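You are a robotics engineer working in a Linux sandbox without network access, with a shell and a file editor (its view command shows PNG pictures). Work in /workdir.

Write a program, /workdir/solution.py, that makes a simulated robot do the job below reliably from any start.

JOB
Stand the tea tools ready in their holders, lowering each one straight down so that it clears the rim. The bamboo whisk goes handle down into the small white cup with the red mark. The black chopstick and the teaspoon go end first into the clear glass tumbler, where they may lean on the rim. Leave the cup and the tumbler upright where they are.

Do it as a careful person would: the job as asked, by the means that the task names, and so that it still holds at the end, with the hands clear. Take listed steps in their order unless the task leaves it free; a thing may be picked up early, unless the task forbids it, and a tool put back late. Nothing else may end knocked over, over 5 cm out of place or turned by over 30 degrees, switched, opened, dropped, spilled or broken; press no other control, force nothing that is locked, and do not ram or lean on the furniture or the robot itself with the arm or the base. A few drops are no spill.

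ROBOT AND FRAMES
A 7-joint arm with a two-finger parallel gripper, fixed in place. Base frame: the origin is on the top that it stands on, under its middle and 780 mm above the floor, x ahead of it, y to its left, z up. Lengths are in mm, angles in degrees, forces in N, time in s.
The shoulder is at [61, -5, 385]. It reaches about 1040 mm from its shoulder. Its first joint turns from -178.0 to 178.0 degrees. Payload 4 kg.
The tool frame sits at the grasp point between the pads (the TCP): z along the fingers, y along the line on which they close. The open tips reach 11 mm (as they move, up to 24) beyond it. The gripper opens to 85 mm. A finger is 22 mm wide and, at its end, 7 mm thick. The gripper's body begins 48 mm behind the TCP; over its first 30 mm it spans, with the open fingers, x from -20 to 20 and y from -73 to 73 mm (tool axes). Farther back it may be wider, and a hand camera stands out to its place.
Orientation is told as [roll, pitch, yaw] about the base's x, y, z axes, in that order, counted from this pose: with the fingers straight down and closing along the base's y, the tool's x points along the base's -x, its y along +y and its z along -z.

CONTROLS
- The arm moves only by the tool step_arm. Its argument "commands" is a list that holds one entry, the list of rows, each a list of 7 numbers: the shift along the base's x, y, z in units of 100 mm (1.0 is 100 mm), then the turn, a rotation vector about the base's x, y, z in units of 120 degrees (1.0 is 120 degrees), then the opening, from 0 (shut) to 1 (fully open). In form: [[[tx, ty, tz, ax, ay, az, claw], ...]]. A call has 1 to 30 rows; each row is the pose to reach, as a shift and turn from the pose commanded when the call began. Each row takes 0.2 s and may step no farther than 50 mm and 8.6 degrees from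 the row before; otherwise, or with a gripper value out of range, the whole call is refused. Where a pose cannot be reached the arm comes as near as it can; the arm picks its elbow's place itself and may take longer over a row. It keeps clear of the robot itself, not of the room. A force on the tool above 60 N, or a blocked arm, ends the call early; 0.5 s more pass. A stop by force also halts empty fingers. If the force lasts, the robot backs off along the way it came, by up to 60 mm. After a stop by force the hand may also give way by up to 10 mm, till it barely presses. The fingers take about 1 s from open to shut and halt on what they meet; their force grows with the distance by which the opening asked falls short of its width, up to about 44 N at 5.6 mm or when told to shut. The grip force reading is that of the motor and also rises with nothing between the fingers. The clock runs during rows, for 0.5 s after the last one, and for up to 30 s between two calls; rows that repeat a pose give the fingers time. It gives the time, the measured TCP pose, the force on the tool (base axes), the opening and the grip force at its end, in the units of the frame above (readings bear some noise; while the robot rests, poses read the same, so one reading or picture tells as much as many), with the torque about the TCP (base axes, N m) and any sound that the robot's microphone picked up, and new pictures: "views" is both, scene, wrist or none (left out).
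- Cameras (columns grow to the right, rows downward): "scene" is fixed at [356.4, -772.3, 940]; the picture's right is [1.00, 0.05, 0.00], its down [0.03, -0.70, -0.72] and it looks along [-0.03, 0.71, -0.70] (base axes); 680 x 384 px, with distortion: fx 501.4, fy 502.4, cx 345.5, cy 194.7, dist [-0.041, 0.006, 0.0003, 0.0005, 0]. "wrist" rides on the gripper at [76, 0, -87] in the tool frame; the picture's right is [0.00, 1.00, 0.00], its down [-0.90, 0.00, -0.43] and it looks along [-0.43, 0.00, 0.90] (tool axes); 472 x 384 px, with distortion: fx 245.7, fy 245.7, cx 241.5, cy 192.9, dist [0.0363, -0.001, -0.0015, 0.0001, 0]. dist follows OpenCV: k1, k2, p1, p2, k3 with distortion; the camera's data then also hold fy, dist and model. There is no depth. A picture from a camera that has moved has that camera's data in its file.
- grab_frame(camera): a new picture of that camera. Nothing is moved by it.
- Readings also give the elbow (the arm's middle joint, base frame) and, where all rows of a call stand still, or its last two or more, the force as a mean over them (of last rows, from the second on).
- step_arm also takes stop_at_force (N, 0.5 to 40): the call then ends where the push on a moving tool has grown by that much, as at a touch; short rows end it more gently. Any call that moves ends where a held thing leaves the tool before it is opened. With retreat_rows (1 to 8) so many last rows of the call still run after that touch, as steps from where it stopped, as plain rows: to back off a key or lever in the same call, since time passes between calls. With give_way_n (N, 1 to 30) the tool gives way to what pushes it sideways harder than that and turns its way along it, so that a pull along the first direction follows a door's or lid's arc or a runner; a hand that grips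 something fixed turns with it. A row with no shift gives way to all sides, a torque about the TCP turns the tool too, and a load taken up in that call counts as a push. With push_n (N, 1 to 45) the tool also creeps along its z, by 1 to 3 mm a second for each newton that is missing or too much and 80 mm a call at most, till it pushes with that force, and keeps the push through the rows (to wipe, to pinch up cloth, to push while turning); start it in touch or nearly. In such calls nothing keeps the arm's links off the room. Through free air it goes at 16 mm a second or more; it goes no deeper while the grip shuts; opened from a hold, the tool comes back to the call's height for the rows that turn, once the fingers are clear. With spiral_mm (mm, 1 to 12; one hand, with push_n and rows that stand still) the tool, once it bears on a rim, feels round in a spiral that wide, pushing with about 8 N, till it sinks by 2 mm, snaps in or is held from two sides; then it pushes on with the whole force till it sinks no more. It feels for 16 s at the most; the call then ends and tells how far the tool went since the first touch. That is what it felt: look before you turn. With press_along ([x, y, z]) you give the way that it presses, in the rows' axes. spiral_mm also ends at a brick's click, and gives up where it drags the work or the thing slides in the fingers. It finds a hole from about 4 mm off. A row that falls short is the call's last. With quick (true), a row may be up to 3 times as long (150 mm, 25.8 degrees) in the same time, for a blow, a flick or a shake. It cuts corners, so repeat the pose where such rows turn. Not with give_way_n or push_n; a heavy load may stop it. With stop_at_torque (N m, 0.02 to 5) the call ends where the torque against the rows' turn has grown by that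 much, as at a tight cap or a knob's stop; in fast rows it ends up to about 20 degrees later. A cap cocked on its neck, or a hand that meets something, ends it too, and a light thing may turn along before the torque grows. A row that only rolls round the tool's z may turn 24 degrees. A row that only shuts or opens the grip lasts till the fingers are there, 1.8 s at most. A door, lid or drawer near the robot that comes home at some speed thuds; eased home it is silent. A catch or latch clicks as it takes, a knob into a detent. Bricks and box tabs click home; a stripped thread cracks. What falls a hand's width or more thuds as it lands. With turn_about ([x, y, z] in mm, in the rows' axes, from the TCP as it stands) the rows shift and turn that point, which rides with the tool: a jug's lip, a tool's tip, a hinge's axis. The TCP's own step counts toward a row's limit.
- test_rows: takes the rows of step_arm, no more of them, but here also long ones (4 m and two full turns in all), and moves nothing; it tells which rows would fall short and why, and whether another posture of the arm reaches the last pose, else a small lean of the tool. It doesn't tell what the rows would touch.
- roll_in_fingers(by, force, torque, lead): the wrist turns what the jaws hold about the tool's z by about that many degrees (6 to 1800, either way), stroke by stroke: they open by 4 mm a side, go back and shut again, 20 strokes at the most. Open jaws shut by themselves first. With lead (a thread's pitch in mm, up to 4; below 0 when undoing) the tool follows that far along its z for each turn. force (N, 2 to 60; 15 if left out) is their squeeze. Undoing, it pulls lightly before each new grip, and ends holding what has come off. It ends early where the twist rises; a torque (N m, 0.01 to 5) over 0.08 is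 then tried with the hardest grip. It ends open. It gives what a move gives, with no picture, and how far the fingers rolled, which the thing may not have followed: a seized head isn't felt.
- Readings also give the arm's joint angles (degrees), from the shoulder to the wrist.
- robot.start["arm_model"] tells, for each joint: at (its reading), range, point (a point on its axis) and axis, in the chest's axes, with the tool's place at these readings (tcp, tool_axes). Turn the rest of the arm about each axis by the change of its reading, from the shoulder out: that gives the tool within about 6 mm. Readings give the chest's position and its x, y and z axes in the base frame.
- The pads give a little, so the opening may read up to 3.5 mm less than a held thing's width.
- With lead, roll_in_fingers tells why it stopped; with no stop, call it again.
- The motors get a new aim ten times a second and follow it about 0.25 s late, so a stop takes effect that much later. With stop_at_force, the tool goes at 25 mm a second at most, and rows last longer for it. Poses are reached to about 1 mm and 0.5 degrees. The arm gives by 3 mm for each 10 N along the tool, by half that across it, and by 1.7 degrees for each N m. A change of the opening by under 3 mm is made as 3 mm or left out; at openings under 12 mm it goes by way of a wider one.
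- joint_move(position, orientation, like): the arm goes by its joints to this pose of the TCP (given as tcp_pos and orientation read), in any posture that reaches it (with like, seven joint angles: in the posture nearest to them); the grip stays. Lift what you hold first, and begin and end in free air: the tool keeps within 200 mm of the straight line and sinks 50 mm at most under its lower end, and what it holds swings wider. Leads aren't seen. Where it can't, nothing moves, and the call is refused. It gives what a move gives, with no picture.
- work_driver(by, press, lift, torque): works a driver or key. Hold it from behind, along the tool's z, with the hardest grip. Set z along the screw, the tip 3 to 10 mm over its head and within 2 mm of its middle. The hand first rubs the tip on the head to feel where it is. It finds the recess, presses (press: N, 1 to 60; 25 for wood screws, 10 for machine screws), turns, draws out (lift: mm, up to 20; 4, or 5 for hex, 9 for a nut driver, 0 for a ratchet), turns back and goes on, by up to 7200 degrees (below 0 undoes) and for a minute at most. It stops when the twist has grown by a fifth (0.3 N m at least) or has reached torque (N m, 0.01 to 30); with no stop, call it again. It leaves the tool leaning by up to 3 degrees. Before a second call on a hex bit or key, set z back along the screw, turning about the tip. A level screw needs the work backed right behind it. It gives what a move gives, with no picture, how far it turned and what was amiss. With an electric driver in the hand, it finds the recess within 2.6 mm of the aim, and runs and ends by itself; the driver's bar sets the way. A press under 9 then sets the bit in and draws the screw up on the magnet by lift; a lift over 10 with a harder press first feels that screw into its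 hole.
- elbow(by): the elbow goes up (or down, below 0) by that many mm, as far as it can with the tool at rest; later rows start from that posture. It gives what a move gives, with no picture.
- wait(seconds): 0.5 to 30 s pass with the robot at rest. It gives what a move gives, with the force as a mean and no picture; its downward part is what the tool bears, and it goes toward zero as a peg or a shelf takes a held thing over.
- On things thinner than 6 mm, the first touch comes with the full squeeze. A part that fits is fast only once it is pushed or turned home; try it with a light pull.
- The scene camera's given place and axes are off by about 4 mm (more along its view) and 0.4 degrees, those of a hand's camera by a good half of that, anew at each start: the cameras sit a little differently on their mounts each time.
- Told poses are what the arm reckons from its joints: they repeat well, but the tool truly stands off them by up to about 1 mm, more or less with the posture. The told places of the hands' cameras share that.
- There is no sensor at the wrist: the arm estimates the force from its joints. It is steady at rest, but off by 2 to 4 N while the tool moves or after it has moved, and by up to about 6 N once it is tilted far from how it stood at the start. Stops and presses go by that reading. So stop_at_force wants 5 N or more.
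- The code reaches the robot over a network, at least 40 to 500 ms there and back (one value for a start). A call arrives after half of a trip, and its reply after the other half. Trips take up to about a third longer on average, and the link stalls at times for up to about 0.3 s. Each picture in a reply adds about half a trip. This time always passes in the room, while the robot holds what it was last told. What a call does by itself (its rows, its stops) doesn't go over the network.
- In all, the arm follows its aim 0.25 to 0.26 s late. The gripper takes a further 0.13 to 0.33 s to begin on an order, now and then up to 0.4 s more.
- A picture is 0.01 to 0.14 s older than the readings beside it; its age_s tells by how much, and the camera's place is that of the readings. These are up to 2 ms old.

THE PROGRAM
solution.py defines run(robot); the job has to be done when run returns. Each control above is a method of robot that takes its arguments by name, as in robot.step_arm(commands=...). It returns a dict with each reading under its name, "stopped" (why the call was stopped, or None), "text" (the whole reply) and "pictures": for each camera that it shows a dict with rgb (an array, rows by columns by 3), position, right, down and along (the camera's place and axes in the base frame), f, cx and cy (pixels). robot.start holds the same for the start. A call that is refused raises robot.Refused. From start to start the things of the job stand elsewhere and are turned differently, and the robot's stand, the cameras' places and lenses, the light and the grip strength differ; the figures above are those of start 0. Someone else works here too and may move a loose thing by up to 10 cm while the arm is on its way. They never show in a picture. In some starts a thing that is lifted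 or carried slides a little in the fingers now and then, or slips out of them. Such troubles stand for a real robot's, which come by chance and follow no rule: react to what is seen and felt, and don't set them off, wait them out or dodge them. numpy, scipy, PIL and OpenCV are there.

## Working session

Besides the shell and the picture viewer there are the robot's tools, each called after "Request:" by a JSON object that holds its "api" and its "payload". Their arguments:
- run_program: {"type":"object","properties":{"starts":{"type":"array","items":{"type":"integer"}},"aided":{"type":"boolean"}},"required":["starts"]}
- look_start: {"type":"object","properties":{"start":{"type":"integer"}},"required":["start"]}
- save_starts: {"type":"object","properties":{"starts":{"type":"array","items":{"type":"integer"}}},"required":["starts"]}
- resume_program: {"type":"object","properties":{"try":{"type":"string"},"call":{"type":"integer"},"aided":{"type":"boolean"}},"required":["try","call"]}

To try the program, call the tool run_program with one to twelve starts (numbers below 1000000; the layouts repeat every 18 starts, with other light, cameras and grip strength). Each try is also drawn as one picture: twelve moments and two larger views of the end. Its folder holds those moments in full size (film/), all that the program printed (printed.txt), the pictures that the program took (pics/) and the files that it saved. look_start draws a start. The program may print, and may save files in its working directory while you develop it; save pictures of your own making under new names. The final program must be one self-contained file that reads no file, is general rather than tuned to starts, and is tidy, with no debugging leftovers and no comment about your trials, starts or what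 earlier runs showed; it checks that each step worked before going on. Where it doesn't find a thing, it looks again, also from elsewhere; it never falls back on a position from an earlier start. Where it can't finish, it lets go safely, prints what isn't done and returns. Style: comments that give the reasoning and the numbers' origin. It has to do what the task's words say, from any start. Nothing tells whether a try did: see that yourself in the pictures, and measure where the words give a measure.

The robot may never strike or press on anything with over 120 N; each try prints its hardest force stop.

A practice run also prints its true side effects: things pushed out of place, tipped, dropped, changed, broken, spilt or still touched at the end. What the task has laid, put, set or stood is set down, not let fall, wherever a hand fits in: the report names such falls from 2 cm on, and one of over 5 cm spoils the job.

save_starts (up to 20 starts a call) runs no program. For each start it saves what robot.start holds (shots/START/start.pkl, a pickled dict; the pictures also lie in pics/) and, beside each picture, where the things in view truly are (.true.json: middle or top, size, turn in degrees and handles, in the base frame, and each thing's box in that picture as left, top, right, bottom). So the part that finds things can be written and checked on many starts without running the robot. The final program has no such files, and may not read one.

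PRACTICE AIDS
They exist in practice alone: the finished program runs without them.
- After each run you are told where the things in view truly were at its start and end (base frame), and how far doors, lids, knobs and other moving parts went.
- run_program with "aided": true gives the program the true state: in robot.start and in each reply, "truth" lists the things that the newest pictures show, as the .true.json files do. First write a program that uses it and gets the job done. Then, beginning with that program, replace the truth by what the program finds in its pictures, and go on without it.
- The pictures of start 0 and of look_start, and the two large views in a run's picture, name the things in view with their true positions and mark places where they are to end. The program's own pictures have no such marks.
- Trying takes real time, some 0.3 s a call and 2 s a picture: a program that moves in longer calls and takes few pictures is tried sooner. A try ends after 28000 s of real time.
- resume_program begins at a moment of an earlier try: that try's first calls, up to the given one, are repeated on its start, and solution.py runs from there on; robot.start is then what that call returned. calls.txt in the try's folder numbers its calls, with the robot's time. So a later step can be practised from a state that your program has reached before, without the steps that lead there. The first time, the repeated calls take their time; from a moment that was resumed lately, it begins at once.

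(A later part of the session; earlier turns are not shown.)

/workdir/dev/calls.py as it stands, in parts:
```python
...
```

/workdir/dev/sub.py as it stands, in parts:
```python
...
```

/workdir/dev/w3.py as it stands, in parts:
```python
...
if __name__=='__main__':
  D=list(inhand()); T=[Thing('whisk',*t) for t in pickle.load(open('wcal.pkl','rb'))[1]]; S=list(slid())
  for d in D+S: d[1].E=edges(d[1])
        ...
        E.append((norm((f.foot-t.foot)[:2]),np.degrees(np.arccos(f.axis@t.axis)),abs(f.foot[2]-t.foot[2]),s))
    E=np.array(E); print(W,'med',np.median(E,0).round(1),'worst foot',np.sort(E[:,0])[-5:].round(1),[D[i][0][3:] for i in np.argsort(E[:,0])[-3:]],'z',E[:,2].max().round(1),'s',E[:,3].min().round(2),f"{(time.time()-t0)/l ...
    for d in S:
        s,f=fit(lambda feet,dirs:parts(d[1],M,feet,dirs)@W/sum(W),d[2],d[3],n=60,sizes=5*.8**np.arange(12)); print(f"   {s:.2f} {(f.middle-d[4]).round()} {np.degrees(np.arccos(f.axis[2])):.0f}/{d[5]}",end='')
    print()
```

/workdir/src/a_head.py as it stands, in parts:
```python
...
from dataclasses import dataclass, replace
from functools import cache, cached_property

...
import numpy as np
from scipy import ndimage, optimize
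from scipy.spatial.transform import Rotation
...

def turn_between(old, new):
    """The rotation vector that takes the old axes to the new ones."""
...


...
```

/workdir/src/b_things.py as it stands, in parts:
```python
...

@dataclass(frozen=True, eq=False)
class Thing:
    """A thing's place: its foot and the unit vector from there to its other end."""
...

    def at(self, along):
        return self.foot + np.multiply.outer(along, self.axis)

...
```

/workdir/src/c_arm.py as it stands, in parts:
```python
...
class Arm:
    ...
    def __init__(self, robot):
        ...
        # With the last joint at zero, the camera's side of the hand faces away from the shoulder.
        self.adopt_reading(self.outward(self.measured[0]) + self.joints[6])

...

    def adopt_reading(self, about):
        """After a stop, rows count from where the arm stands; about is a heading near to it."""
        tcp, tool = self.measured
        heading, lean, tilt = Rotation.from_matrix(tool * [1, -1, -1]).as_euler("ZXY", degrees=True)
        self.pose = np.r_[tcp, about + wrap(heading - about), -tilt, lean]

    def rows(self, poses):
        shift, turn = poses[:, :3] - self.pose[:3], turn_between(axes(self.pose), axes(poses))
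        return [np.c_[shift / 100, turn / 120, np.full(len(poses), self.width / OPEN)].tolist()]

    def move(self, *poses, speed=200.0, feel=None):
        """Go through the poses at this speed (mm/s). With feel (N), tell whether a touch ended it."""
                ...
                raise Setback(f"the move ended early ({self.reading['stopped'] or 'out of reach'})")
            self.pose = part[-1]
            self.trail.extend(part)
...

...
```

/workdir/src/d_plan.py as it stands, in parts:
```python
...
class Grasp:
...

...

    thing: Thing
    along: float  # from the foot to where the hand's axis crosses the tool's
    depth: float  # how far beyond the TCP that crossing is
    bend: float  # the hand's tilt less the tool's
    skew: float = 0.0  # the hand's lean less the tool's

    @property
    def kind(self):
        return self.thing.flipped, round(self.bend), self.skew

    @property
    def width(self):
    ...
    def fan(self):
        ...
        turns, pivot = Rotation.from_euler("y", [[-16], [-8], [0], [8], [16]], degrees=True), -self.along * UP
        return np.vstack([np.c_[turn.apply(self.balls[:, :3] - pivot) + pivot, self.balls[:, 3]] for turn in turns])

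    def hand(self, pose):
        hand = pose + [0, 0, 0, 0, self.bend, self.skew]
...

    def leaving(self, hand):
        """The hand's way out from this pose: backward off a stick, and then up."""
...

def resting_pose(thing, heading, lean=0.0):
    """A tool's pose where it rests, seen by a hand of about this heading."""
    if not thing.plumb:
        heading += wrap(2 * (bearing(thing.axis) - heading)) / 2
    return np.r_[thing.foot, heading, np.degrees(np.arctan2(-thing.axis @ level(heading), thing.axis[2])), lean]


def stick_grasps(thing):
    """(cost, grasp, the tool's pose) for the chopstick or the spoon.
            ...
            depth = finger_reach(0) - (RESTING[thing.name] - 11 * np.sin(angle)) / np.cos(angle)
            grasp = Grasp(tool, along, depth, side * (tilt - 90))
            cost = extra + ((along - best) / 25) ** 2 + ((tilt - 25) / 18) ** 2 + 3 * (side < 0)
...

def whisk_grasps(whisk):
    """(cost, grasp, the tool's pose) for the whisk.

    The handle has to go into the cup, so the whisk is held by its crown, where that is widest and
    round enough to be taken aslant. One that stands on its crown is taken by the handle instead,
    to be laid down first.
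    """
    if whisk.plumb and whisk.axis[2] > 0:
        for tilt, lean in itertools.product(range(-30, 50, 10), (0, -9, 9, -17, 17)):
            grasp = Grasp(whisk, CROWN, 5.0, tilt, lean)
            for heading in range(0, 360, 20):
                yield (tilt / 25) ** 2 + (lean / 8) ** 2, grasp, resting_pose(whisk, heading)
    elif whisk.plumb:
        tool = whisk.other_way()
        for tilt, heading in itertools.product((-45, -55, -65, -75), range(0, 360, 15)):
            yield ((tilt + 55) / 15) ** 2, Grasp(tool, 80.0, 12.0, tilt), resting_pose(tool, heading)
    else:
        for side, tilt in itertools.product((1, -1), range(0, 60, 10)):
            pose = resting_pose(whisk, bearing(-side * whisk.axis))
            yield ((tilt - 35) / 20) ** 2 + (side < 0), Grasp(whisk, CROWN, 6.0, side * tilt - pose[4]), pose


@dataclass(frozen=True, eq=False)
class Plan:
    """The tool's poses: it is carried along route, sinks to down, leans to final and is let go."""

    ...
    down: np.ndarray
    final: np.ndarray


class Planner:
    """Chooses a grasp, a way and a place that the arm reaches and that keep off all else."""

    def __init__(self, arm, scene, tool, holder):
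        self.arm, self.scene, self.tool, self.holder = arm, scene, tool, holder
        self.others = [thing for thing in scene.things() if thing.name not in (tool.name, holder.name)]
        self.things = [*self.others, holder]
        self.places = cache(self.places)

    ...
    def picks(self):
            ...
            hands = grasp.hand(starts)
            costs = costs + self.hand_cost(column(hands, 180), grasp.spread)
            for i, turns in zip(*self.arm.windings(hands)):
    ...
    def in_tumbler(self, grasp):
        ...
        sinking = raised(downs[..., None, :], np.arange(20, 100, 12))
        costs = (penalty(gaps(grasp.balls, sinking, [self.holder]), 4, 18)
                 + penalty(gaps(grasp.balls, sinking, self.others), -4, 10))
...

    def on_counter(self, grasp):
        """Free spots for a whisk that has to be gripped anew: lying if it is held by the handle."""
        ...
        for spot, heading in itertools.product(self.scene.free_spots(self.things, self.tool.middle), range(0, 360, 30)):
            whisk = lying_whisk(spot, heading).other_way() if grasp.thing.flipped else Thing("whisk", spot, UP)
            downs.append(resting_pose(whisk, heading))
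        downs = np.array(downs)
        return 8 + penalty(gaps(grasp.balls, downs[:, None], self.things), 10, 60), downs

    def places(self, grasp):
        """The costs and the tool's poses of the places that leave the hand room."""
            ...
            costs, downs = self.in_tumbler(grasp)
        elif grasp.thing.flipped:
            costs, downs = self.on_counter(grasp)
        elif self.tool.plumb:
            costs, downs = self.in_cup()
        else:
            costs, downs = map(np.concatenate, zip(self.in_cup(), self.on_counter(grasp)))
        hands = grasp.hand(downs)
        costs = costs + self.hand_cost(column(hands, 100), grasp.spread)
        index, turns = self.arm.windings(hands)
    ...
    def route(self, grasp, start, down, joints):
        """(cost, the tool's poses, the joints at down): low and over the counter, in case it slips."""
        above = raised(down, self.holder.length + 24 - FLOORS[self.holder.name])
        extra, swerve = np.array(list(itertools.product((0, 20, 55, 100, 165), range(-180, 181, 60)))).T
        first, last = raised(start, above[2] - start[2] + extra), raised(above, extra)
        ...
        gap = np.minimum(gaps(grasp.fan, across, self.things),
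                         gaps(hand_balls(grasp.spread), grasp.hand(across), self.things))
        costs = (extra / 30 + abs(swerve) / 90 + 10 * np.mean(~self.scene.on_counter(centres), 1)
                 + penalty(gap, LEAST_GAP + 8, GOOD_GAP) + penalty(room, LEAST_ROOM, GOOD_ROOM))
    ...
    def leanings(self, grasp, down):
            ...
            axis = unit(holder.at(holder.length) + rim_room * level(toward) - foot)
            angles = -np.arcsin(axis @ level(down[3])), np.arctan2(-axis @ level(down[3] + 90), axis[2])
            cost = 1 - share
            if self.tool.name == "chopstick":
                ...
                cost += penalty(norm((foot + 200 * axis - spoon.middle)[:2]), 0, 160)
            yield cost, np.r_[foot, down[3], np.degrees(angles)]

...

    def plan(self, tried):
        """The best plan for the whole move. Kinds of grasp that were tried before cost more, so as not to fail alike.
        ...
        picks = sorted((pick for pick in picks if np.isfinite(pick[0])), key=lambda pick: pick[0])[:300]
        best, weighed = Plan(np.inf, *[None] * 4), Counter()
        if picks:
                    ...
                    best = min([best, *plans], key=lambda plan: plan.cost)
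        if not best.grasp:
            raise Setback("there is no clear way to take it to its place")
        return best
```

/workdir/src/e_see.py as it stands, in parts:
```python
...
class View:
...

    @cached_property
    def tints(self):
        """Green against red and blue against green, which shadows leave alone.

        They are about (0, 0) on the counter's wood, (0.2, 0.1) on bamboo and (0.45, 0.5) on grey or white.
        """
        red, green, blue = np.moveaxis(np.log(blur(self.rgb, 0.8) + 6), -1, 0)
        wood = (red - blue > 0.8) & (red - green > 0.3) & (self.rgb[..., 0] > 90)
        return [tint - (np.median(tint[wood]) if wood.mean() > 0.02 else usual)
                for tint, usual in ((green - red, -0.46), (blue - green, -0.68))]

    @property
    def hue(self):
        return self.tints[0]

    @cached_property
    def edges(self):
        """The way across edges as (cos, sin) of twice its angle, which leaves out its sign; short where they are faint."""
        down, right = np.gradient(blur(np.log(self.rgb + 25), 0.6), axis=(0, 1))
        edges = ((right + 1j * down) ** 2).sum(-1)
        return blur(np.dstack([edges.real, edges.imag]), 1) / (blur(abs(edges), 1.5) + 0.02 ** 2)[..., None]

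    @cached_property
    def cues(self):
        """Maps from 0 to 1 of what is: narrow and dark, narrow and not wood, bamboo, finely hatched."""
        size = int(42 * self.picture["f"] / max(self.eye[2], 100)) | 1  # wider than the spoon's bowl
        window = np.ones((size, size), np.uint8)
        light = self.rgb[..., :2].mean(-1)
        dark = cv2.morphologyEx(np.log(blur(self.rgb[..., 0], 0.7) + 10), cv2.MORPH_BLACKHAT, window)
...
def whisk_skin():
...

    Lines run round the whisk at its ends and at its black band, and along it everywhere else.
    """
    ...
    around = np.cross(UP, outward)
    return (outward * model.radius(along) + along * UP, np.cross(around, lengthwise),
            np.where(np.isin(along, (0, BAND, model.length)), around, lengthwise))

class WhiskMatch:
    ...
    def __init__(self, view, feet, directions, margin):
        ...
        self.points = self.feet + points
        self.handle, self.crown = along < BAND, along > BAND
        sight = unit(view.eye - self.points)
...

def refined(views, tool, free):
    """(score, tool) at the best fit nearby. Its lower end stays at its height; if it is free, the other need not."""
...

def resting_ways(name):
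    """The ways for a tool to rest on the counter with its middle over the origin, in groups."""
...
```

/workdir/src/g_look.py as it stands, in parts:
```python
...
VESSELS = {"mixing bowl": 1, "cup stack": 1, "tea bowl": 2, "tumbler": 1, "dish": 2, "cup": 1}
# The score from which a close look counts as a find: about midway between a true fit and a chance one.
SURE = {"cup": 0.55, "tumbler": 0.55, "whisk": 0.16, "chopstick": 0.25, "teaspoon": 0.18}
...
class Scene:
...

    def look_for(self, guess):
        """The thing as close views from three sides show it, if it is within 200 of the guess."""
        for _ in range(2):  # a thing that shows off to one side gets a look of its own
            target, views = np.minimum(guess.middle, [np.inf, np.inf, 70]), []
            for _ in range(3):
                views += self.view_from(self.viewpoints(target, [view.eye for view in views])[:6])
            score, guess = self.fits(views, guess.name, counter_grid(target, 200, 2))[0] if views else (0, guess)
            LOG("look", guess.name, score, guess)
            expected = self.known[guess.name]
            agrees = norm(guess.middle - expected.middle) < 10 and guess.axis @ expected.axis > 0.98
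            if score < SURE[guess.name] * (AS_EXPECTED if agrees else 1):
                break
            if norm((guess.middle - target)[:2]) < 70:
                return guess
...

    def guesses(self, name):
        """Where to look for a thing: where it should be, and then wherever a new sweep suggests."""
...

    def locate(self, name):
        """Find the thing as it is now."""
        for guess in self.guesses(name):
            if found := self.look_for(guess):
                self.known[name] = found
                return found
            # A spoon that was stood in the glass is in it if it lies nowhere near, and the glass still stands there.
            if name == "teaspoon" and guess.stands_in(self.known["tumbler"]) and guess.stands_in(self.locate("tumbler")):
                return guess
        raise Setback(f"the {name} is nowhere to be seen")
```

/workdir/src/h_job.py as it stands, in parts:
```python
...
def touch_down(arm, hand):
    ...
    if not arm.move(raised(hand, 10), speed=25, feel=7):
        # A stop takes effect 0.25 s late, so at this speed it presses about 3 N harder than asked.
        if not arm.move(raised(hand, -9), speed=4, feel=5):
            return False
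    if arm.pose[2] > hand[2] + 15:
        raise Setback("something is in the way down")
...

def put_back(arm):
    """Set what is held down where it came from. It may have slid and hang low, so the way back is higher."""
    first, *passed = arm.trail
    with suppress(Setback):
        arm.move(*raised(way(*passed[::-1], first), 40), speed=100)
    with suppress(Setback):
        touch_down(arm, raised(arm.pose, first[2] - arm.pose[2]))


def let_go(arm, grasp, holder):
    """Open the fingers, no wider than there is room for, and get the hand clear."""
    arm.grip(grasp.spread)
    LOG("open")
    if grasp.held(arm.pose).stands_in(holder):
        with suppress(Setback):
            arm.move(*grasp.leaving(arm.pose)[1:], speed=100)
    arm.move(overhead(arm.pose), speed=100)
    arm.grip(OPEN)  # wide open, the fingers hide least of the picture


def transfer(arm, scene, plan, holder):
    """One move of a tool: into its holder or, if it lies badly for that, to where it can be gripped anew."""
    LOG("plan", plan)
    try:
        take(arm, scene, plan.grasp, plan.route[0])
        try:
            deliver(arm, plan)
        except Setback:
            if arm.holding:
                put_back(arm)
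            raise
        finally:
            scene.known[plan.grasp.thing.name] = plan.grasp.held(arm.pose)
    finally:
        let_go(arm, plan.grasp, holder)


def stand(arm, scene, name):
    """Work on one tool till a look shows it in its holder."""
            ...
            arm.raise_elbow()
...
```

View /workdir/dev/v.png

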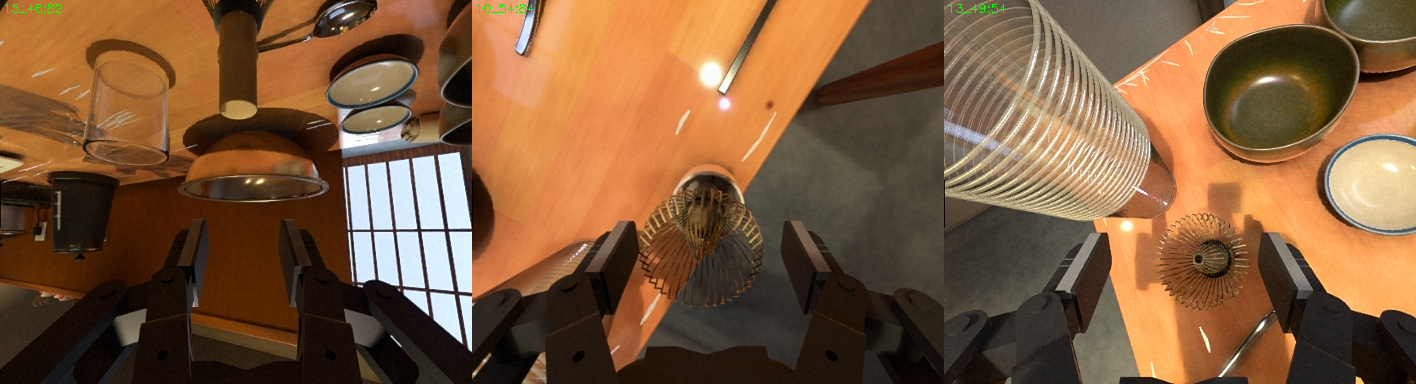

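```bash
cd /workdir/dev && export OMP_NUM_THREADS=1 OPENBLAS_NUM_THREADS=1 && python3 calls.py 13_61 58-62 | cut -c1-75; python3 - <<'E'
from load import *
L=load('13_61'); r=L[60]; print(r['text'][:300], r['kw'].keys(), len(r['kw']['commands'][0]), r['kw']['commands'][0][-1])
E
cat plantest.py stub.py
```

```text
58 step_ [649 314 169] [  0  20 120] F [ 1  0 -2] w 56.3 q [ 43  64  18  47
59 step_ [650 313 115] [  0  20 120] F [ 0 -1  0] w 56.3 q [ 43  68  17  49
60 step_ [651 314 104] [  0  20 120] F [0 0 5] w 56.3 q [ 43  69  18  49   
61 step_ [648 313 170] [  0  20 120] F [ 0 -1  0] w 56.3 q [ 43  64  18  48
62 step_ [647 313 356] [  0  20 120] F [0 0 0] w 56.3 q [ 40  59  18  23   
time: 133.9
tcp_pos: [650.7, 314.1, 103.6]
orientation: [-0.3, 20.2, 119.9]
contact_force: [0.2, 0.2, 4.6]
torque: [0.01, -0.03, 0.07]
opening: 56.3
gripper_force: 10.3
joint angles: [43.1, 69.1, 17.5, 48.8, 4.1, 65.1, -98.3]
elbow: [351.0, 264.9, 533.0]
joints allow a turn about the tool's z of: [9 dict_keys(['commands', 'stop_at_force']) 20 [0.0, 0.0, -0.1583333333333333, 0.0, 0.0, 0.0, 0.6235294117647059]
import json,sys
exec(''.join(open(f).read() for f in('src/a_head.py','src/b_things.py','src/c_arm.py','src/d_plan.py','dev/stub.py')))
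LAY=pickle.load(open('dev/layouts.pkl','rb'))
def scene_of(s):
    sc=Scene(); sc.take({'truth':list(LAY[s].values())})
    sc.known.setdefault('cup stack',Thing('cup stack',np.array([574.,175,0]),UP)); k=sc.known['cup stack'].foot; R=Rotation.from_euler('z',-45 if s==4 else 0,degrees=True)
    for key in [k_ for k_ in sc.known if isinstance(k_,tuple)]: del sc.known[key]
    for i,(n,x,y) in enumerate((('mixing bowl',578,-266),('dish',633,-33),('dish',698,-96),('tea bowl',685,69),('tea bowl',787,-3))):
        sc.known[n if i==0 else (n,i)]=Thing(n,k+R.apply([x-574,y-175,0]),UP)
    sc.known.setdefault('tumbler',Thing('tumbler',np.r_[370,-93,0.],UP))
    return sc
class Fake: pass
def goto(arm,*poses):
    q,room=arm.kinematics.follow(arm.joints,way(arm.pose,*poses)[None]); arm.reading=dict(arm.reading); arm.reading['joint angles']=q[0]; arm.pose=poses[-1]; return room[0]
def home(arm,p):
    az=arm.outward(p); q=np.array([az,25,0,100,0,55,0.]); tcp,tool,_,_=arm.kinematics.forward(q[None])
    arm.reading=dict(arm.reading); arm.reading['joint angles']=q; arm.pose=np.r_[tcp[0],az,0,0]
    r=np.clip(norm((p-arm.kinematics.shoulder)[:2]),280,620)
    return goto(arm,np.r_[(arm.kinematics.shoulder+r*level(az))[:2],270,az,0,0])
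def test(s,sc,order=(('whisk','cup'),('chopstick','tumbler'),('teaspoon','tumbler')),quiet=False):
    r=Fake(); r.start=pickle.load(open(f'shots/0/start.pkl','rb')); arm=Arm(r); out=[]
    for name,holder in order:
        tool=sc.known[name]; room=home(arm,tool.middle); t0=time.time()
        pl=Planner(arm,sc,tool,sc.known[holder])
        try: p=pl.plan(Counter())
        except Setback as e: print(s,name,e,len(list(pl.picks())),time.time()-t0); out.append(np.inf); del sc.known[name]; continue
        t1=time.time()-t0; g=p.grasp; st=p.route[0]; out.append(p.cost)
        hand=g.hand(st); r1=goto(arm,*arm.crossings(hand[None])[0][0],hand)
        r2=goto(arm,*g.hand(way(*p.route,p.down,p.final))); hb=hand_balls(g.spread); fin=g.held(g.hand(p.final)); up=fin.axis*np.sign(fin.axis[2])
        if not quiet or p.cost>quiet: print(f"{s:2d} {name:9s} flip {int(g.thing.flipped)} along {g.along:3.0f} pick {np.round(hand[3:]).astype(int)} gap {gaps(hb,column(hand,150),pl.things):.0f} room {r1:.0f} | cost {p.cost:.1f} h {p.down[3]:.0f} off {norm(p.down[:2]-pl.holder.foot[:2]):.0f} toolgap {gaps(g.balls,column(p.down,80),pl.others):.0f} lean {np.degrees(np.arccos(up[2])):.0f}>{bearing(up):.0f} top {p.route[:,2].max():.0f} gap {gaps(hb,g.hand(p.route[2:]),pl.things):.0f},{gaps(hb,g.hand(p.down)[None],pl.things):.0f},{gaps(hb,g.leaving(g.hand(p.final)),pl.things):.0f} room {r2:.0f} t {t1:.1f}")
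        sc.known[name]=fin
        if name=='chopstick':
            d=level(bearing(up)); h=pl.holder; f=h.at(14)-30*d; th=Thing(name,f,unit(h.at(92)+34*d-f),g.thing.flipped); sc.known[name]=th.other_way() if th.flipped else th
    return out
if __name__=='__main__':
  for s in map(int,sys.argv[1:]): test(s,scene_of(s))
import pickle, time
NAMES={'bamboo whisk':'whisk','teaspoon':'teaspoon','chopstick':'chopstick','small cup':'cup','sake cup':'cup','tumbler':'tumbler','plastic cup':'cup stack','steel mixing bowl':'mixing bowl','tea bowl':'tea bowl','small dish':'dish'}
def from_truth(t):
    n=NAMES.get(t['name'])
    if not n: return None
    c=np.array(t.get('centre',t.get('top')),float)
    if n in('chopstick','teaspoon'):
        ax=-level(t['yaw']); L=OUTLINES[n][-1][0]
        return Thing(n,np.r_[(c-ax*L/2)[:2],RESTING[n]],ax)
    if n=='whisk' and t['tilt']>150: return Thing(n,np.r_[c[:2],108],-UP)
    if n=='whisk' and t['tilt']>50: return None
    return Thing(n,np.r_[c[:2],0],UP)
class Logger:
    def __init__(s,robot): s.robot=robot; s.start=robot.start; s.Refused=robot.Refused; s.log=[dict(robot.start,call='start',tag='start')]; s.tag=''; s.state=robot.start
    def __getattr__(s,name):
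        def f(**kw):
            r=getattr(s.robot,name)(**kw)
            if 'tcp_pos' in r: s.state=r
            e={k:v for k,v in s.state.items() if k not in('pictures','truth')}; e.update(r); e.update(call=name,tag=s.tag,kw=kw)
            e['pictures']={c:{k:v for k,v in p.items() if k!='rgb'} for c,p in r.get('pictures',{}).items()}
            s.log.append(e)
            return r
        return f
    def save(s):
        s.log[0]['pictures']={c:{k:v for k,v in p.items() if k!='rgb'} for c,p in s.start['pictures'].items()}
        pickle.dump(s.log,open('log.pkl','wb'))
class Scene:
    def __init__(s): s.known={}
    def take(s,r):
        for t in r.get('truth',[]):
            th=from_truth(t)
            if th is None: continue
            if th.name in('chopstick','teaspoon','whisk') and t['foot_top_z'][0]>8: continue
            key=th.name if th.name not in('dish','tea bowl') else (th.name,round(th.foot[0]/20),round(th.foot[1]/20))
            s.known[key]=th
    def things(s): return list(s.known.values())
    def on_counter(s,p):
        b=s.known['mixing bowl'].foot; k=s.known['cup stack'].foot
        n=level(bearing(k-b)+44.5)
        return (p-k)@n<30
    def free_spots(s,things,near):
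        g=np.array([(near[0]+x,near[1]+y,0) for x in range(-200,201,20) for y in range(-200,201,20)],float)
        g=g[s.on_counter(g+70*level(bearing(s.known['cup stack'].foot-s.known['mixing bowl'].foot)+44.5))]
        d=np.min([t.distance(g+z*UP) for t in things for z in(10,50,90)],0)
        return g[np.argsort(-d+np.linalg.norm(g-near,axis=1)/10)[:3]]
```

```bash
cd /workdir && export OMP_NUM_THREADS=1 OPENBLAS_NUM_THREADS=1 && python3 - <<'E'
import sys; sys.path.insert(0,'dev')
from sub import *
sub('a_head.py','from scipy import ndimage, optimize','from scipy import ndimage')
sub('a_head.py','def turn_between(old, new):','''def pose_of(point, turn, about):
    """The pose at this point with these axes; about is a heading near to it."""
    heading = about + wrap(bearing(turn[..., 1]) + 90 - about)
    tilt, lean = np.degrees([np.arctan2(turn[..., 2, 0], -turn[..., 2, 2]), np.arcsin(-turn[..., 2, 1])])
    return np.concatenate([point, np.stack([heading, tilt, lean], -1)], -1)


def attitude(heading, tilt, lean):
    return axes(np.array([0, 0, 0, heading, tilt, lean]))


def turn_between(old, new):''')
between('c_arm.py','    def adopt_reading','    def rows','')
sub('c_arm.py','self.adopt_reading(self.outward(self.measured[0]) + self.joints[6])','self.pose = pose_of(*self.measured, self.outward(self.measured[0]) + self.joints[6])')
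between('c_arm.py','            tcp, tool = self.measured\n            astray','            self.pose = part[-1]','''            tcp, tool = self.measured
            reason = self.reading["stopped"] or ("out of reach" if "out of reach" in self.reading["text"] else None)
            if reason or norm(tcp - part[-1, :3]) > 5 or norm(turn_between(tool, axes(part[-1]))) > 3:
                self.pose = pose_of(tcp, tool, part[len(part) // 2, 3])  # after a stop, rows count from here
                self.trail.extend(part[:abs(part - self.pose).sum(1).argmin()])
                if feel and "force" in str(reason):
                    return True
                raise Setback(f"the move ended early ({reason or 'it fell short'})")
''')
between('e_see.py','def refined(','def resting_ways','''def best_place(name, places, judge, count):
    """(score, tool) by a random search that narrows down; places makes (feet, directions) of rows of six numbers."""
    random, best = np.random.default_rng(0), np.zeros((1, 6))
    for size in 4.5 * 0.73 ** np.arange(9):
        tries = np.vstack([best, np.resize(best, (count, 6)) + random.normal(0, size, (count, 6))])
        feet, directions = places(tries)
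        scores = judge(feet, directions)
        best = tries[np.argsort(-scores)[:count // 20]]
    return scores.max(), Thing(name, feet[scores.argmax()], directions[scores.argmax()])


def refined(views, tool, free):
    """(score, tool) at the best fit nearby. Its lower end stays at its height; if it is free, the other need not."""
    def places(tries):
        directions = Rotation.from_rotvec(tries[:, 3:] * (1 if free else UP) * 2 / tool.length).apply(tool.axis)
        shifts = tries[:, :3] + tries[:, 2:3] * tool.axis * tool.length / 60  # a long thing is least sure along itself
        shifts[:, 2] = (abs(directions[:, 2]) - abs(tool.axis[2])) * tool.length / 2
        return tool.middle + shifts - directions * tool.length / 2, directions

    return best_place(tool.name, places, partial(fit_scores, views, tool.name), 40)


def whisk_in_hand(view, whisk, hand):
    """(score, whisk) as it sits between the pads now. It may have turned any way about its crown.

    From so near the single tines show, and the way that they run tells how it is turned.
    """
    def places(tries):
        directions = Rotation.from_rotvec(1.8 * tries[:, 3:], degrees=True).apply(whisk.axis)
        return whisk.at(CROWN) + tries[:, :3] * [0.8, 0.3, 0.8] @ axes(hand).T - CROWN * directions, directions

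    def judge(feet, directions):
        match = WhiskMatch(view, feet, directions, 2)
        measures = (match.crown_contrast(), match.alignment(match.tines),
                    match.alignment(match.handle * match.outline), match.alignment(match.band))
        slide = norm(feet + CROWN * directions - whisk.at(CROWN))
        return (0.3, 0.45, 0.15, 0.1) @ np.array(measures)[:, 0] - (slide / 60) ** 2

    return best_place("whisk", places, judge, 400)


''')
sub('a_head.py','import cache, cached_property','import cache, cached_property, partial')
sub('e_see.py','self.handle, self.crown = along < BAND, along > BAND','self.handle, self.crown, self.tines = along < BAND, along > BAND, (along > BAND) & (along < along.max())')
E
cd dev; cat > w13.py <<'E'
import common, inspect
from w3 import *
D=list(inhand()); T=[Thing('whisk',*t) for t in pickle.load(open('wcal.pkl','rb'))[1]]; S=list(slid())
src=open('/workdir/src/e_see.py').read(); src=src[src.index('def whisk_in_hand'):src.index('def resting_ways')]
for reps in eval(sys.argv[1]):
    s_=src
    for a,b in reps: assert a in s_; s_=s_.replace(a,b)
    exec(s_); rnd=np.random.default_rng(1); E=[];t0=time.time()
    for d,t in zip(D,T):
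        ax=Rotation.from_rotvec(12*level(rnd.uniform(0,360)),degrees=True).apply(UP); t0_=Thing('whisk',d[2].at(CROWN)+d[3]@(rnd.normal(0,3.5,3)*[1,0,1])-CROWN*ax,ax)
        s,f=whisk_in_hand(d[1],t0_,pose_of(0*UP,d[3],0))
        E.append((norm((f.foot-t.foot)[:2]),np.degrees(np.arccos(f.axis@t.axis)),abs(f.foot[2]-t.foot[2]),s))
    E=np.array(E); print([b for a,b in reps],'med',np.median(E,0).round(1),'worst',[f"{D[i][0][3:]}={E[i,0]:.0f}" for i in np.argsort(E[:,0])[-6:]],'ang,z',E[:,1:3].max(0).round(1),'s',E[:,3].min().round(2),f"{(time.time()-t0)/len(D):.2f}s")
    for d in S:
        s,f=whisk_in_hand(d[1],d[2],pose_of(0*UP,d[3],0)); print(f"   {s:.2f} {(f.middle-d[4]).round()} {np.degrees(np.arccos(f.axis[2])):.0f}/{d[5]}",end='')
    print()
E
python3 w13.py "[[],[('match.crown_contrast()','match.mean(1.4*match.steps[...,3],match.crown*match.outline)')],[('match.alignment(match.band)','match.alignment(match.band),match.blackness()'),('0.15, 0.1)','0.15,0.1,0.1)')],[('(0.3, 0.45, 0.15, 0.1)','(0.25,0.6,0.1,0.05)')],[('(0.3, 0.45, 0.15, 0.1)','(0.25,0.6,0.1,0.05)'),('match.crown_contrast()','match.mean(1.4*match.steps[...,3],match.crown*match.outline)')]]"
```

```text
[] med [1.4 2.2 1.6 0.6] worst ['37:62=9', '72:207=11', '72:211=13', '72:84=13', '72:86=16', '72:88=19'] ang,z [11.2  5.5] s 0.45 0.56s
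   0.72 [-2. -0. -1.] 1/1   0.78 [-2. -0.  0.] 11/11   0.77 [-2.  0. -1.] 12/11
['match.mean(1.4*match.steps[...,3],match.crown*match.outline)'] med [1.4 2.2 2.4 0.6] worst ['33:146=7', '33:150=9', '72:207=11', '72:84=15', '72:86=16', '72:88=17'] ang,z [10.   5.4] s 0.44 0.57s
   0.73 [-1. -0. -0.] 1/1   0.74 [-1. -1.  0.] 11/11   0.71 [-1. -0. -0.] 11/11
['match.alignment(match.band),match.blackness()', '0.15,0.1,0.1)'] med [1.3 1.5 1.3 0.7] worst ['33:115=5', '72:113=5', '33:146=5', '72:178=6', '72:57=8', '72:207=11'] ang,z [7.1 5.3] s 0.51 0.61s
   0.81 [-2.  0. -1.] 1/1   0.86 [-2. -0.  0.] 11/11   0.86 [-2.  0. -1.] 11/11
['(0.25,0.6,0.1,0.05)'] med [1.7 2.3 1.8 0.6] worst ['72:211=12', '72:84=13', '37:62=13', '37:60=16', '72:86=16', '72:88=20'] ang,z [12.4  5.9] s 0.46 0.57s
   0.69 [-2. -0. -1.] 1/1   0.73 [-2. -0.  0.] 11/11   0.73 [-2.  0. -0.] 12/11
['(0.25,0.6,0.1,0.05)', 'match.mean(1.4*match.steps[...,3],match.crown*match.outline)'] med [1.9 2.7 2.6 0.6] worst ['33:150=9', '72:211=12', '37:62=12', '72:84=15', '72:86=17', '72:88=19'] ang,z [11.1  5.9] s 0.44 0.55s
   0.71 [-1. -1.  0.] 0/1   0.70 [-1. -1. -0.] 11/11   0.67 [-1.  0. -1.] 11/11
```

```bash
cd /workdir/dev && export OMP_NUM_THREADS=1 OPENBLAS_NUM_THREADS=1 && B="('match.alignment(match.band)','match.alignment(match.band),match.blackness(),match.core()')"; W="'(0.3, 0.45, 0.15, 0.1)'"; python3 w13.py "[[$B,($W,'(.25,.35,.12,.08,.2,0)')],[$B,($W,'(.3,.25,.15,.1,.2,0)')],[$B,($W,'(.25,.3,.15,0,.3,0)')]]" > o1.txt & python3 w13.py "[[$B,($W,'(.25,.3,.1,.08,.17,.1)')],[$B,($W,'(.3,.15,.15,.15,.25,0)')],[$B,($W,'(.25,.35,0,.15,.25,0)')]]" > o2.txt; wait; cat o1.txt o2.txt | sed "s/.*core()', //"
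```

```text
'(.25,.35,.12,.08,.2,0)'] med [1.3 1.1 1.3 0.7] worst ['33:146=5', '72:178=5', '72:113=5', '33:150=5', '33:115=6', '72:57=8'] ang,z [5.4 5.5] s 0.51 0.65s
   0.77 [-2.  0. -1.] 1/1   0.79 [-2. -0. -0.] 11/11   0.80 [-2.  0. -0.] 12/11
'(.3,.25,.15,.1,.2,0)'] med [1.4 1.2 1.7 0.7] worst ['33:146=4', '72:174=5', '72:178=5', '33:150=5', '33:115=6', '72:207=10'] ang,z [6.7 5.5] s 0.5 0.71s
   0.79 [-2. -0. -1.] 1/1   0.83 [-2. -0.  0.] 11/11   0.84 [-2. -0. -0.] 12/11
'(.25,.3,.15,0,.3,0)'] med [1.2 1.2 1.2 0.7] worst ['72:115=3', '72:176=4', '33:146=4', '72:113=4', '33:150=5', '33:115=6'] ang,z [4.3 6.1] s 0.54 0.71s
   0.82 [-2. -0. -1.] 1/1   0.82 [-2.  0. -0.] 11/11   0.83 [-2.  0. -0.] 12/11
'(.25,.3,.1,.08,.17,.1)'] med [1.8 1.3 1.2 0.6] worst ['33:146=5', '33:150=5', '72:113=6', '33:115=6', '72:57=8', '72:207=10'] ang,z [6.7 5.4] s 0.49 0.66s
   0.72 [-2. -0. -1.] 1/1   0.78 [-2. -0.  0.] 11/11   0.79 [-2.  0. -1.] 11/11
'(.3,.15,.15,.15,.25,0)'] med [1.4 1.3 1.2 0.7] worst ['37:60=4', '72:178=5', '33:146=5', '33:115=6', '33:150=6', '72:207=10'] ang,z [7.  5.1] s 0.53 0.72s
   0.81 [-2.  0. -1.] 1/1   0.85 [-2. -0.  0.] 11/11   0.86 [-1. -0. -0.] 12/11
'(.25,.35,0,.15,.25,0)'] med [3.1 2.5 1.4 0.7] worst ['72:149=5', '33:117=5', '33:115=6', '33:59=6', '72:207=9', '72:57=9'] ang,z [6.  5.5] s 0.55 0.72s
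   0.80 [-3. -1. -1.] 2/1   0.79 [-2. -0. -0.] 11/11   0.81 [-2.  0. -1.] 12/11
```

```bash
cd /workdir && export OMP_NUM_THREADS=1 OPENBLAS_NUM_THREADS=1 && python3 - <<'E'
import sys; sys.path.insert(0,'dev')
from sub import *
between('e_see.py','        measures = (match.crown_contrast()','\n    return best_place("whisk"','''        measures = np.array([match.crown_contrast(), match.blackness(),
                             match.alignment(match.tines), match.alignment(match.handle * match.outline)])
        slide = norm(feet + CROWN * directions - whisk.at(CROWN))
        return (0.25, 0.3, 0.3, 0.15) @ measures[:, 0] - (slide / 60) ** 2
''')
sub('e_see.py','Lines run round the whisk at its ends and at its black band, and along it everywhere else.','Lines run round the whisk at its foot, and along it everywhere else.')
sub('e_see.py','''    return (outward * model.radius(along) + along * UP, np.cross(around, lengthwise),
            np.where(np.isin(along, (0, BAND, model.length)), around, lengthwise))''','''    return outward * model.radius(along) + along * UP, np.cross(around, lengthwise), np.where(along, lengthwise, around)''')

between('d_plan.py','    thing: Thing\n    along','    @property\n    def width','''    thing: Thing
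    along: float  # from the foot to the point on the tool's axis that is between the pads
    seat: tuple  # where that point is in the hand's axes
    bend: float  # the hand's tilt when the tool is upright
    skew: float = 0.0  # and its lean

    @property
    def kind(self):
        return self.thing.flipped, round(self.bend / 10), self.skew

''')
between('d_plan.py','    def hand(self, pose):','    def leaving','''    @cached_property
    def turn(self):
        return attitude(0, 0, 0).T @ attitude(0, self.bend, self.skew)

    def hand(self, pose):
        """The hand's pose for this pose of the tool."""
        tool = axes(pose)
        hand = tool @ self.turn
        return pose_of(pose[..., :3] - self.along * tool[..., 2] - hand @ self.seat, hand, pose[..., 3])

    def pose(self, hand):
        """The tool's pose for this pose of the hand."""
        tool = axes(hand) @ self.turn.T
        return pose_of(hand[:3] + axes(hand) @ self.seat + self.along * tool[:, 2], tool, hand[3])

    def held(self, hand):
        """Where the tool is with the hand at this pose."""
        pose = self.pose(hand)
        thing = replace(self.thing, foot=pose[:3], axis=-axes(pose)[:, 2])
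        return thing.other_way() if thing.flipped else thing

    def as_seen(self, tool, hand):
        """The grasp as it has turned out, if that is where the tool is with the hand at this pose."""
        x, y, z = -tool.axis @ axes(hand)
        seat = (tool.at(self.along) - hand[:3]) @ axes(hand)
        return Grasp(tool, self.along, tuple(seat), *np.degrees([np.arctan2(-x, z), np.arcsin(y)]))

''')
between('d_plan.py','def resting_pose','def stick_grasps','''def resting_pose(thing, heading, lean=0.0):
    """A tool's pose where it rests, as near as can be to this heading and lean."""
    x = unit(np.cross(thing.axis, attitude(heading, 0, lean)[:, 1]))
    return pose_of(thing.foot, np.stack([x, np.cross(x, thing.axis), -thing.axis], -1), heading)


''')
sub('d_plan.py','Grasp(tool, along, depth, side','Grasp(tool, along, (0, 0, depth), side')
between('d_plan.py','def whisk_grasps','@dataclass(frozen=True, eq=False)\nclass Plan','''def whisk_grasps(whisk):
    """(cost, grasp, the tool's pose) for the whisk.

    The handle has to go into the cup, so the whisk is held by its crown, where that is widest and
    round enough to be taken aslant. Bent away from the camera, it shows its handle to it. One that
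    stands on its crown is taken by the handle instead, to be laid down first.
    """
    if whisk.axis[2] < -0.7:
        tool = whisk.other_way()
        poses = [(0, resting_pose(tool, heading)) for heading in range(0, 360, 15)]
        grasps = [(((bend - 55) / 15) ** 2, Grasp(tool, 80, (0, 0, 15), bend)) for bend in (55, 65, 75, 85)]
    else:
        if whisk.axis[2] > 0.7:
            poses, bends = [(0, resting_pose(whisk, heading)) for heading in range(0, 360, 20)], range(-40, 50, 10)
        else:
            poses = [((lean / 10) ** 2, resting_pose(whisk, bearing(side * whisk.axis), lean))
                     for side in (1, -1) for lean in range(-30, 31, 10)]
            bends = (*range(-80, -15, 10), *range(20, 85, 10))
        grasps = [(((bend + 10) / 25) ** 2 + 2 * (0 < bend < 60) + (skew / 8) ** 2, Grasp(whisk, CROWN, (0, 0, 5), bend, skew))
                  for bend in bends for skew in (0, -9, 9, -17, 17)]
    for (cost, grasp), (extra, pose) in itertools.product(grasps, poses):
        yield cost + extra + ((pose[4] + grasp.bend) / 40) ** 2, grasp, pose


''')
sub('d_plan.py','''            whisk = lying_whisk(spot, heading).other_way() if grasp.thing.flipped else Thing("whisk", spot, UP)
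            downs.append(resting_pose(whisk, heading))
        downs = np.array(downs)
        return 8 + penalty(gaps(grasp.balls, downs[:, None], self.things), 10, 60), downs''','''            whisk = lying_whisk(spot, heading + 180).other_way() if flipped else Thing("whisk", spot, UP)
            downs.append(resting_pose(whisk, heading))
        downs = np.array(downs)
        return 15 + penalty(gaps(whisk.balls(), downs[:, None], self.things), 10, 60), downs''')
sub('d_plan.py','def on_counter(self, grasp):','def on_counter(self, flipped):')
sub('d_plan.py','self.places = cache(self.places)','self.places, self.on_counter = cache(self.places), cache(self.on_counter)')
between('d_plan.py','        elif grasp.thing.flipped:\n','        hands = grasp.hand(downs)','''        elif grasp.thing.flipped:
            costs, downs = self.on_counter(True)
        else:
            costs, downs = map(np.concatenate, zip(self.in_cup(), self.on_counter(False)))
''')
between('d_plan.py','    @cached_property\n    def balls','    @cached_property\n    def fan','')
s=open('src/d_plan.py').read().replace('grasp.balls','grasp.thing.balls').replace('whisk.balls()','whisk.balls'); open('src/d_plan.py','w').write(s)
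sub('d_plan.py','''        return np.vstack([np.c_[turn.apply(self.balls[:, :3] - pivot) + pivot, self.balls[:, 3]] for turn in turns])''','''        balls = self.thing.balls
        return np.vstack([np.c_[turn.apply(balls[:, :3] - pivot) + pivot, balls[:, 3]] for turn in turns])''')
sub('b_things.py','''    def at(self, along):''','''    @cached_property
    def balls(self):
        """Balls that fill a tool, from its foot along -z and with its width along y."""
        along = np.arange(2, self.length, 7)
        radii = self.radius(along)
        thick = np.minimum(radii, 5 if self.name == "teaspoon" else along + 4)  # a spoon is flat
        return rods(*[((0, 0, -s), (0, r - t, -s), t) for s, r, t in zip(along, radii, thick)])

    def at(self, along):''')
between('b_things.py','    @property\n    def plumb','    @cached_property\n    def balls','')
sub('d_plan.py','''            angles = -np.arcsin(axis @ level(down[3])), np.arctan2(-axis @ level(down[3] + 90), axis[2])
''','')
sub('d_plan.py','yield cost, np.r_[foot, down[3], np.degrees(angles)]','yield cost, resting_pose(Thing(self.tool.name, foot, axis), down[3])')
E
grep -n "plumb\|\.depth" src/*.py; sed -n '/def hand_cost/,/def winding_cost/p' src/d_plan.py | head -3
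```

```text
    def hand_cost(self, ways, width):
        """The cost of the hand's nearness to things along the ways, and of its first pose's reach."""
        first, balls = ways[..., 0, :], hand_balls(width)
```

```bash
cd /workdir && export OMP_NUM_THREADS=1 OPENBLAS_NUM_THREADS=1 && python3 - <<'E'
import sys; sys.path.insert(0,'dev')
from sub import *
sub('d_plan.py','def hand_cost(self, ways, width):','def hand_cost(self, ways, grasp):')
sub('d_plan.py','''hand_balls(width)
        body = balls[balls[:, 2] < -25]''','''hand_balls(grasp.spread)
        body = balls if grasp.by_crown else balls[balls[:, 2] < -25]  # else the tips may touch the counter''')
sub('d_plan.py','column(hands, 180), grasp.spread)','column(hands, 180), grasp)')
sub('d_plan.py','''    @property
    def width(self):''','''    @property
    def by_crown(self):
        return self.thing.name == "whisk" and not self.thing.flipped

    @property
    def width(self):''')
sub('d_plan.py','lean in range(-30, 31, 10)]','lean in range(-16, 17, 8)]')
sub('d_plan.py','''        costs = costs + self.hand_cost(column(hands, 100), grasp.spread)''','''        costs = costs + self.hand_cost(grasp.hand(subdivide(way(downs, downs, *self.descent(downs)[::-1]), 25, 20)), grasp)''')
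sub('d_plan.py','''        above = raised(down, self.holder.length + 24 - FLOORS[self.holder.name])
''','''        above = self.descent(down)[0]
''')
sub('d_plan.py','''    def places(self, grasp):''','''    def descent(self, down):
        """The tool's poses on its way to down: 24 over the rim, just inside it, and over its spot.

        It passes the tumbler's rim in the middle, which leaves most room if it has slid in the fingers.
        """
        over = raised(down, self.holder.length - FLOORS[self.holder.name])
        middle = shifted(over, (self.holder.foot - over[..., :3]) * [1, 1, 0] * (self.holder.name == "tumbler"))
        return raised(middle, 24), raised(middle, -12), raised(over, -20)

    def places(self, grasp):''')
sub('d_plan.py','''    def plan(self, tried):''','''    def onward(self, grasp):
        """The best plan for a tool that is in the hand already."""
        plans = self.delivery(0, grasp, grasp.pose(self.arm.pose), self.arm.joints)
        return min([NO_PLAN, *plans], key=lambda plan: plan.cost).checked()

    def plan(self, tried):''')
sub('d_plan.py','best, weighed = Plan(np.inf, *[None] * 4), Counter()','best, weighed = NO_PLAN, Counter()')
sub('d_plan.py','''        if not best.grasp:
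            raise Setback("there is no clear way to take it to its place")
        return best
''','''        return best.checked()
''')
sub('d_plan.py','''    final: np.ndarray

''','''    final: np.ndarray

    def checked(self):
        if self is NO_PLAN:
            raise Setback("there is no clear way to take it to its place")
        return self


NO_PLAN = Plan(np.inf, None, None, None, None)

''')
between('h_job.py','def take(','def stand(','''def put_back(arm):
    """Set what is held down where it came from. It may have slid and hang low, so the way back is higher."""
    first, *passed = arm.trail
    back = way(*passed[::-1], first)
    with suppress(Setback):
        arm.move(*raised(back, np.minimum(back[:, 2].max() + 10 - back[:, 2], 40)), speed=100)
    with suppress(Setback):
        touch_down(arm, raised(arm.pose, first[2] - arm.pose[2]))


class Transfer:
    """One move of a tool: into its holder or, if it lies badly for that, to where it can be gripped anew."""

    def __init__(self, planner, plan):
        self.arm, self.scene, self.name = planner.arm, planner.scene, planner.tool.name
        self.planner, self.plan = planner, plan

    @property
    def grasp(self):
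        return self.plan.grasp

    def carry_out(self):
        LOG("plan", self.plan)
        try:
            self.take()
            try:
                self.bring()
                self.lower()
            except Setback:
                if self.arm.holding:
                    put_back(self.arm)
                raise
            finally:
                self.scene.known[self.name] = self.grasp.held(self.arm.pose)
        finally:
            self.let_go()

    def take(self):
        """Come down on the tool and grip it. On the way, see that it is still there, and true up the aim."""
        arm, grasp = self.arm, self.grasp
        hand = planned = grasp.hand(self.plan.route[0])
        tool = self.planner.tool
        spot = norm(grasp.thing.at(grasp.along) - tool.foot)
        arm.travel(planned)
        arm.grip(grasp.spread)
        for height in (100, 45):
            arm.move(raised(hand, height), speed=120)
            score, seen = refined([self.scene.view()], tool, free=False)
            shift = seen.at(spot) - tool.at(spot)
            slide = 0 if self.name == "whisk" else shift @ seen.axis  # one view is vague along a stick
            shift -= slide * seen.axis
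            LOG("close", height, score, shift, slide, seen.axis @ tool.axis)
            if score < FAINT[self.name] or norm(shift) > 7 or abs(slide) > 20 or seen.axis @ tool.axis < 0.99:
                raise Setback("it is no longer where it was")
            hand = shifted(planned, shift * [1, 1, 0])
        if self.name == "whisk":
            if arm.move(hand, speed=25, feel=7):
                raise Setback("something is in the way down")
            arm.grip(grasp.width - 5)  # 10 to 15 N on the springy crown
        else:
            touch_down(arm, hand)
            arm.grip(0)
        LOG("grip", grasp.width)
        if not arm.holding or arm.reading["opening"] > grasp.width + 6:
            raise Setback("the fingers did not get a good hold of it")

    def bring(self):
        """Carry the tool to over its place. The cup is narrow, so there a whisk that has slid is set right."""
        arm = self.arm
        arm.move(raised(arm.pose, 30), speed=60)
        for _ in range(4):
            arm.move(*self.grasp.hand(self.plan.route[1:]), speed=120)
            LOG("above")
            if not arm.holding:
                raise Setback("it slipped out")
            if not self.grasp.by_crown:
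                return
            meant = self.grasp.held(arm.pose)
            score, seen = whisk_in_hand(self.scene.view(), meant, arm.pose)
            LOG("held", meant, score, seen, seen.foot - meant.foot)
            if norm((seen.foot - meant.foot)[:2]) < 6 and norm(seen.axis[:2]) < 0.09:  # half the cup's play; 5 degrees
                return
            self.plan = self.planner.onward(self.grasp.as_seen(seen, arm.pose))
        raise Setback("it does not stay upright in the fingers")

    def lower(self):
        """Lower the tool straight down till it stands; in the tumbler, lean it over to the rim."""
        arm, plan, hand = self.arm, self.plan, self.grasp.hand
        if arm.move(*hand(way(*self.planner.descent(plan.down)[1:])), speed=25, feel=6):
            raise Setback("it does not clear the rim")
        touched = touch_down(arm, hand(plan.down))
        if self.name != "whisk":
            if not touched:
                raise Setback("the tumbler's floor is not there")
            height = arm.pose[2] - hand(plan.down)[2] + 1.5
            arm.move(*hand(subdivide(raised(way(plan.down, plan.down, plan.final), height), 10, 4)), speed=60)
        LOG("placed")

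    def let_go(self):
        """Open the fingers, no wider than there is room for, and get the hand clear."""
        arm = self.arm
        arm.grip(self.grasp.spread)
        LOG("open")
        if self.grasp.held(arm.pose).stands_in(self.planner.holder):
            with suppress(Setback):
                arm.move(*self.grasp.leaving(arm.pose)[1:], speed=100)
        arm.move(overhead(arm.pose), speed=100)
        arm.grip(OPEN)  # wide open, the fingers hide least of the picture


''')
sub('h_job.py','''            plan = Planner(arm, scene, tool, holder).plan(tried)
''','''            planner = Planner(arm, scene, tool, holder)
            plan = planner.plan(tried)
''')
sub('h_job.py','transfer(arm, scene, plan, holder)','Transfer(planner, plan).carry_out()')
between('h_job.py','        # A stop takes effect','    if arm.pose[2] > hand[2] + 15','''        # A stop takes effect 0.25 s late, so at this speed it presses about 3 N harder than asked.
        if not arm.move(raised(hand, -9), speed=5, feel=5):
            return False
''')
sub('c_arm.py','''                if feel and "force" in str(reason):
''','''                if feel and (not reason or "force" in reason):  # a light thing may hold the tool up short of a stop
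''')
between('g_look.py','# The score from which','\n\nclass Scene','''# Scores that a chance fit hardly ever reaches, and scores that a true one hardly ever stays under.
SURE = {"cup": 0.55, "tumbler": 0.55, "whisk": 0.22, "chopstick": 0.28, "teaspoon": 0.2}
FAINT = {"cup": 0.35, "tumbler": 0.35, "whisk": 0.11, "chopstick": 0.15, "teaspoon": 0.11}
''')
between('g_look.py','    def look_for','    def guesses','''    def look_for(self, guess):
        """(score, thing) for the best fit within 200 of the guess, in close views from three sides."""
        for _ in range(2):  # a thing that shows off to one side gets a look of its own
            target, views = np.minimum(guess.middle, [np.inf, np.inf, 70]), []
            for _ in range(3):
                views += self.view_from(self.viewpoints(target, [view.eye for view in views])[:6])
            score, guess = self.fits(views, guess.name, counter_grid(target, 200, 2))[0] if views else (0, guess)
            LOG("look", guess.name, score, guess)
            if score < FAINT[guess.name] or norm((guess.middle - target)[:2]) < 70:
                break
        return score, guess

''')
between('g_look.py','    def locate',None,'''    def locate(self, name):
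        """Find the thing as it is now. A faint fit will do where it was expected, or if a search finds no better one."""
        expected, finds = self.known[name], []
        for guess in self.guesses(name):
            score, found = self.look_for(guess)
            finds += [(score, found)] * int(score >= FAINT[name])
            agrees = norm(found.middle - expected.middle) < 10 and found.axis @ expected.axis > 0.98
            if score >= (FAINT if agrees else SURE)[name]:
                break
            # A spoon that was stood in the glass is in it if it lies nowhere near, and the glass still stands there.
            if name == "teaspoon" and guess.stands_in(self.known["tumbler"]) and guess.stands_in(self.locate("tumbler")):
                return guess
        if not finds:
            raise Setback(f"the {name} is nowhere to be seen")
        self.known[name] = max(finds, key=lambda find: find[0])[1]
        return self.known[name]


''')
E
cat > dev/plantest2.py <<'E'
"""planner on shoved tools: plantest2.py kind seed n"""
import sys
exec(open('dev/plantest.py').read().split("if __name__")[0])
def shoved(s,kind,rnd):
    sc=scene_of(s); name=kind if kind in HOLDERS else 'whisk'; t=sc.known[name]; cup=sc.known['cup']
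    if name!='whisk': sc.known['whisk']=Thing('whisk',cup.at(5),UP)
    if name=='teaspoon':
        d=level(rnd.uniform(0,360)); h=sc.known['tumbler']; f=h.at(14)-30*d; sc.known['chopstick']=Thing('chopstick',f,unit(h.at(92)+34*d-f))
    for _ in range(200):
        m=t.middle*[1,1,0]+rnd.uniform(30,100)*level(rnd.uniform(0,360)); h=rnd.uniform(0,360)
        w={'up':Thing(name,m,UP),'inv':Thing(name,m+108*UP,-UP),'lying':lying_whisk(m,h),'lean':Thing(name,cup.at(10.5)-12*level(h),np.cos(.56)*UP+np.sin(.56)*level(h))}.get(kind) or Thing(name,m-t.length/2*level(h)+RESTING[name]*UP,level(h))
        a=np.linspace(0,w.length,30)
        if kind=='lean' or (sc.on_counter(w.at(a)).all() and min((o.distance(w.at(a))-w.radius(a)).min() for o in sc.things() if o is not t)>MARGIN): break
    sc.known[name]=w; return sc,name
MARGIN=5
if __name__=='__main__':
  for kind in sys.argv[1].split(','):
    out=[]; t0=time.time()
    for i in range(int(sys.argv[2]),int(sys.argv[3])):
        sc,name=shoved(i%18,kind,np.random.default_rng(i)); w=sc.known[name]; a=np.linspace(0,w.length,30); near=min(((o.distance(w.at(a))-w.radius(a)).min().round(),o.name) for o in sc.things() if o is not w and not(kind=='lean' and o.name=='cup'))
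        c=test(i,sc,((name,HOLDERS[name]),),quiet=99)[0]; out.append(c)
        if c==np.inf: print('   ',w.middle.round(),round(bearing(w.axis)),*near)
    print(kind,'fail',np.isinf(out).sum(),'of',len(out),np.sort(out)[[len(out)//2,-len(out)//5]].round(),f"{(time.time()-t0)/len(out):.1f}s")
E
python3 dev/plantest.py $(seq 0 8) > dev/o1.txt 2>&1 & python3 dev/plantest.py $(seq 9 17) > dev/o2.txt 2>&1; wait; cat dev/o1.txt dev/o2.txt | grep -E "whisk|clear|Error|line" | sed 's/whisk *flip 0 along  95//; s/off.*top/top/'; cat dev/o1.txt dev/o2.txt | grep -v whisk | grep -o "cost [0-9.]*" | cut -c6- | xargs
```

```text
  File "/workdir/dev/plantest.py", line 36, in <module>
  File "/workdir/dev/plantest.py", line 30, in test
AttributeError: 'Grasp' object has no attribute 'balls'
  File "/workdir/dev/plantest.py", line 36, in <module>
  File "/workdir/dev/plantest.py", line 30, in test
AttributeError: 'Grasp' object has no attribute 'balls'
```

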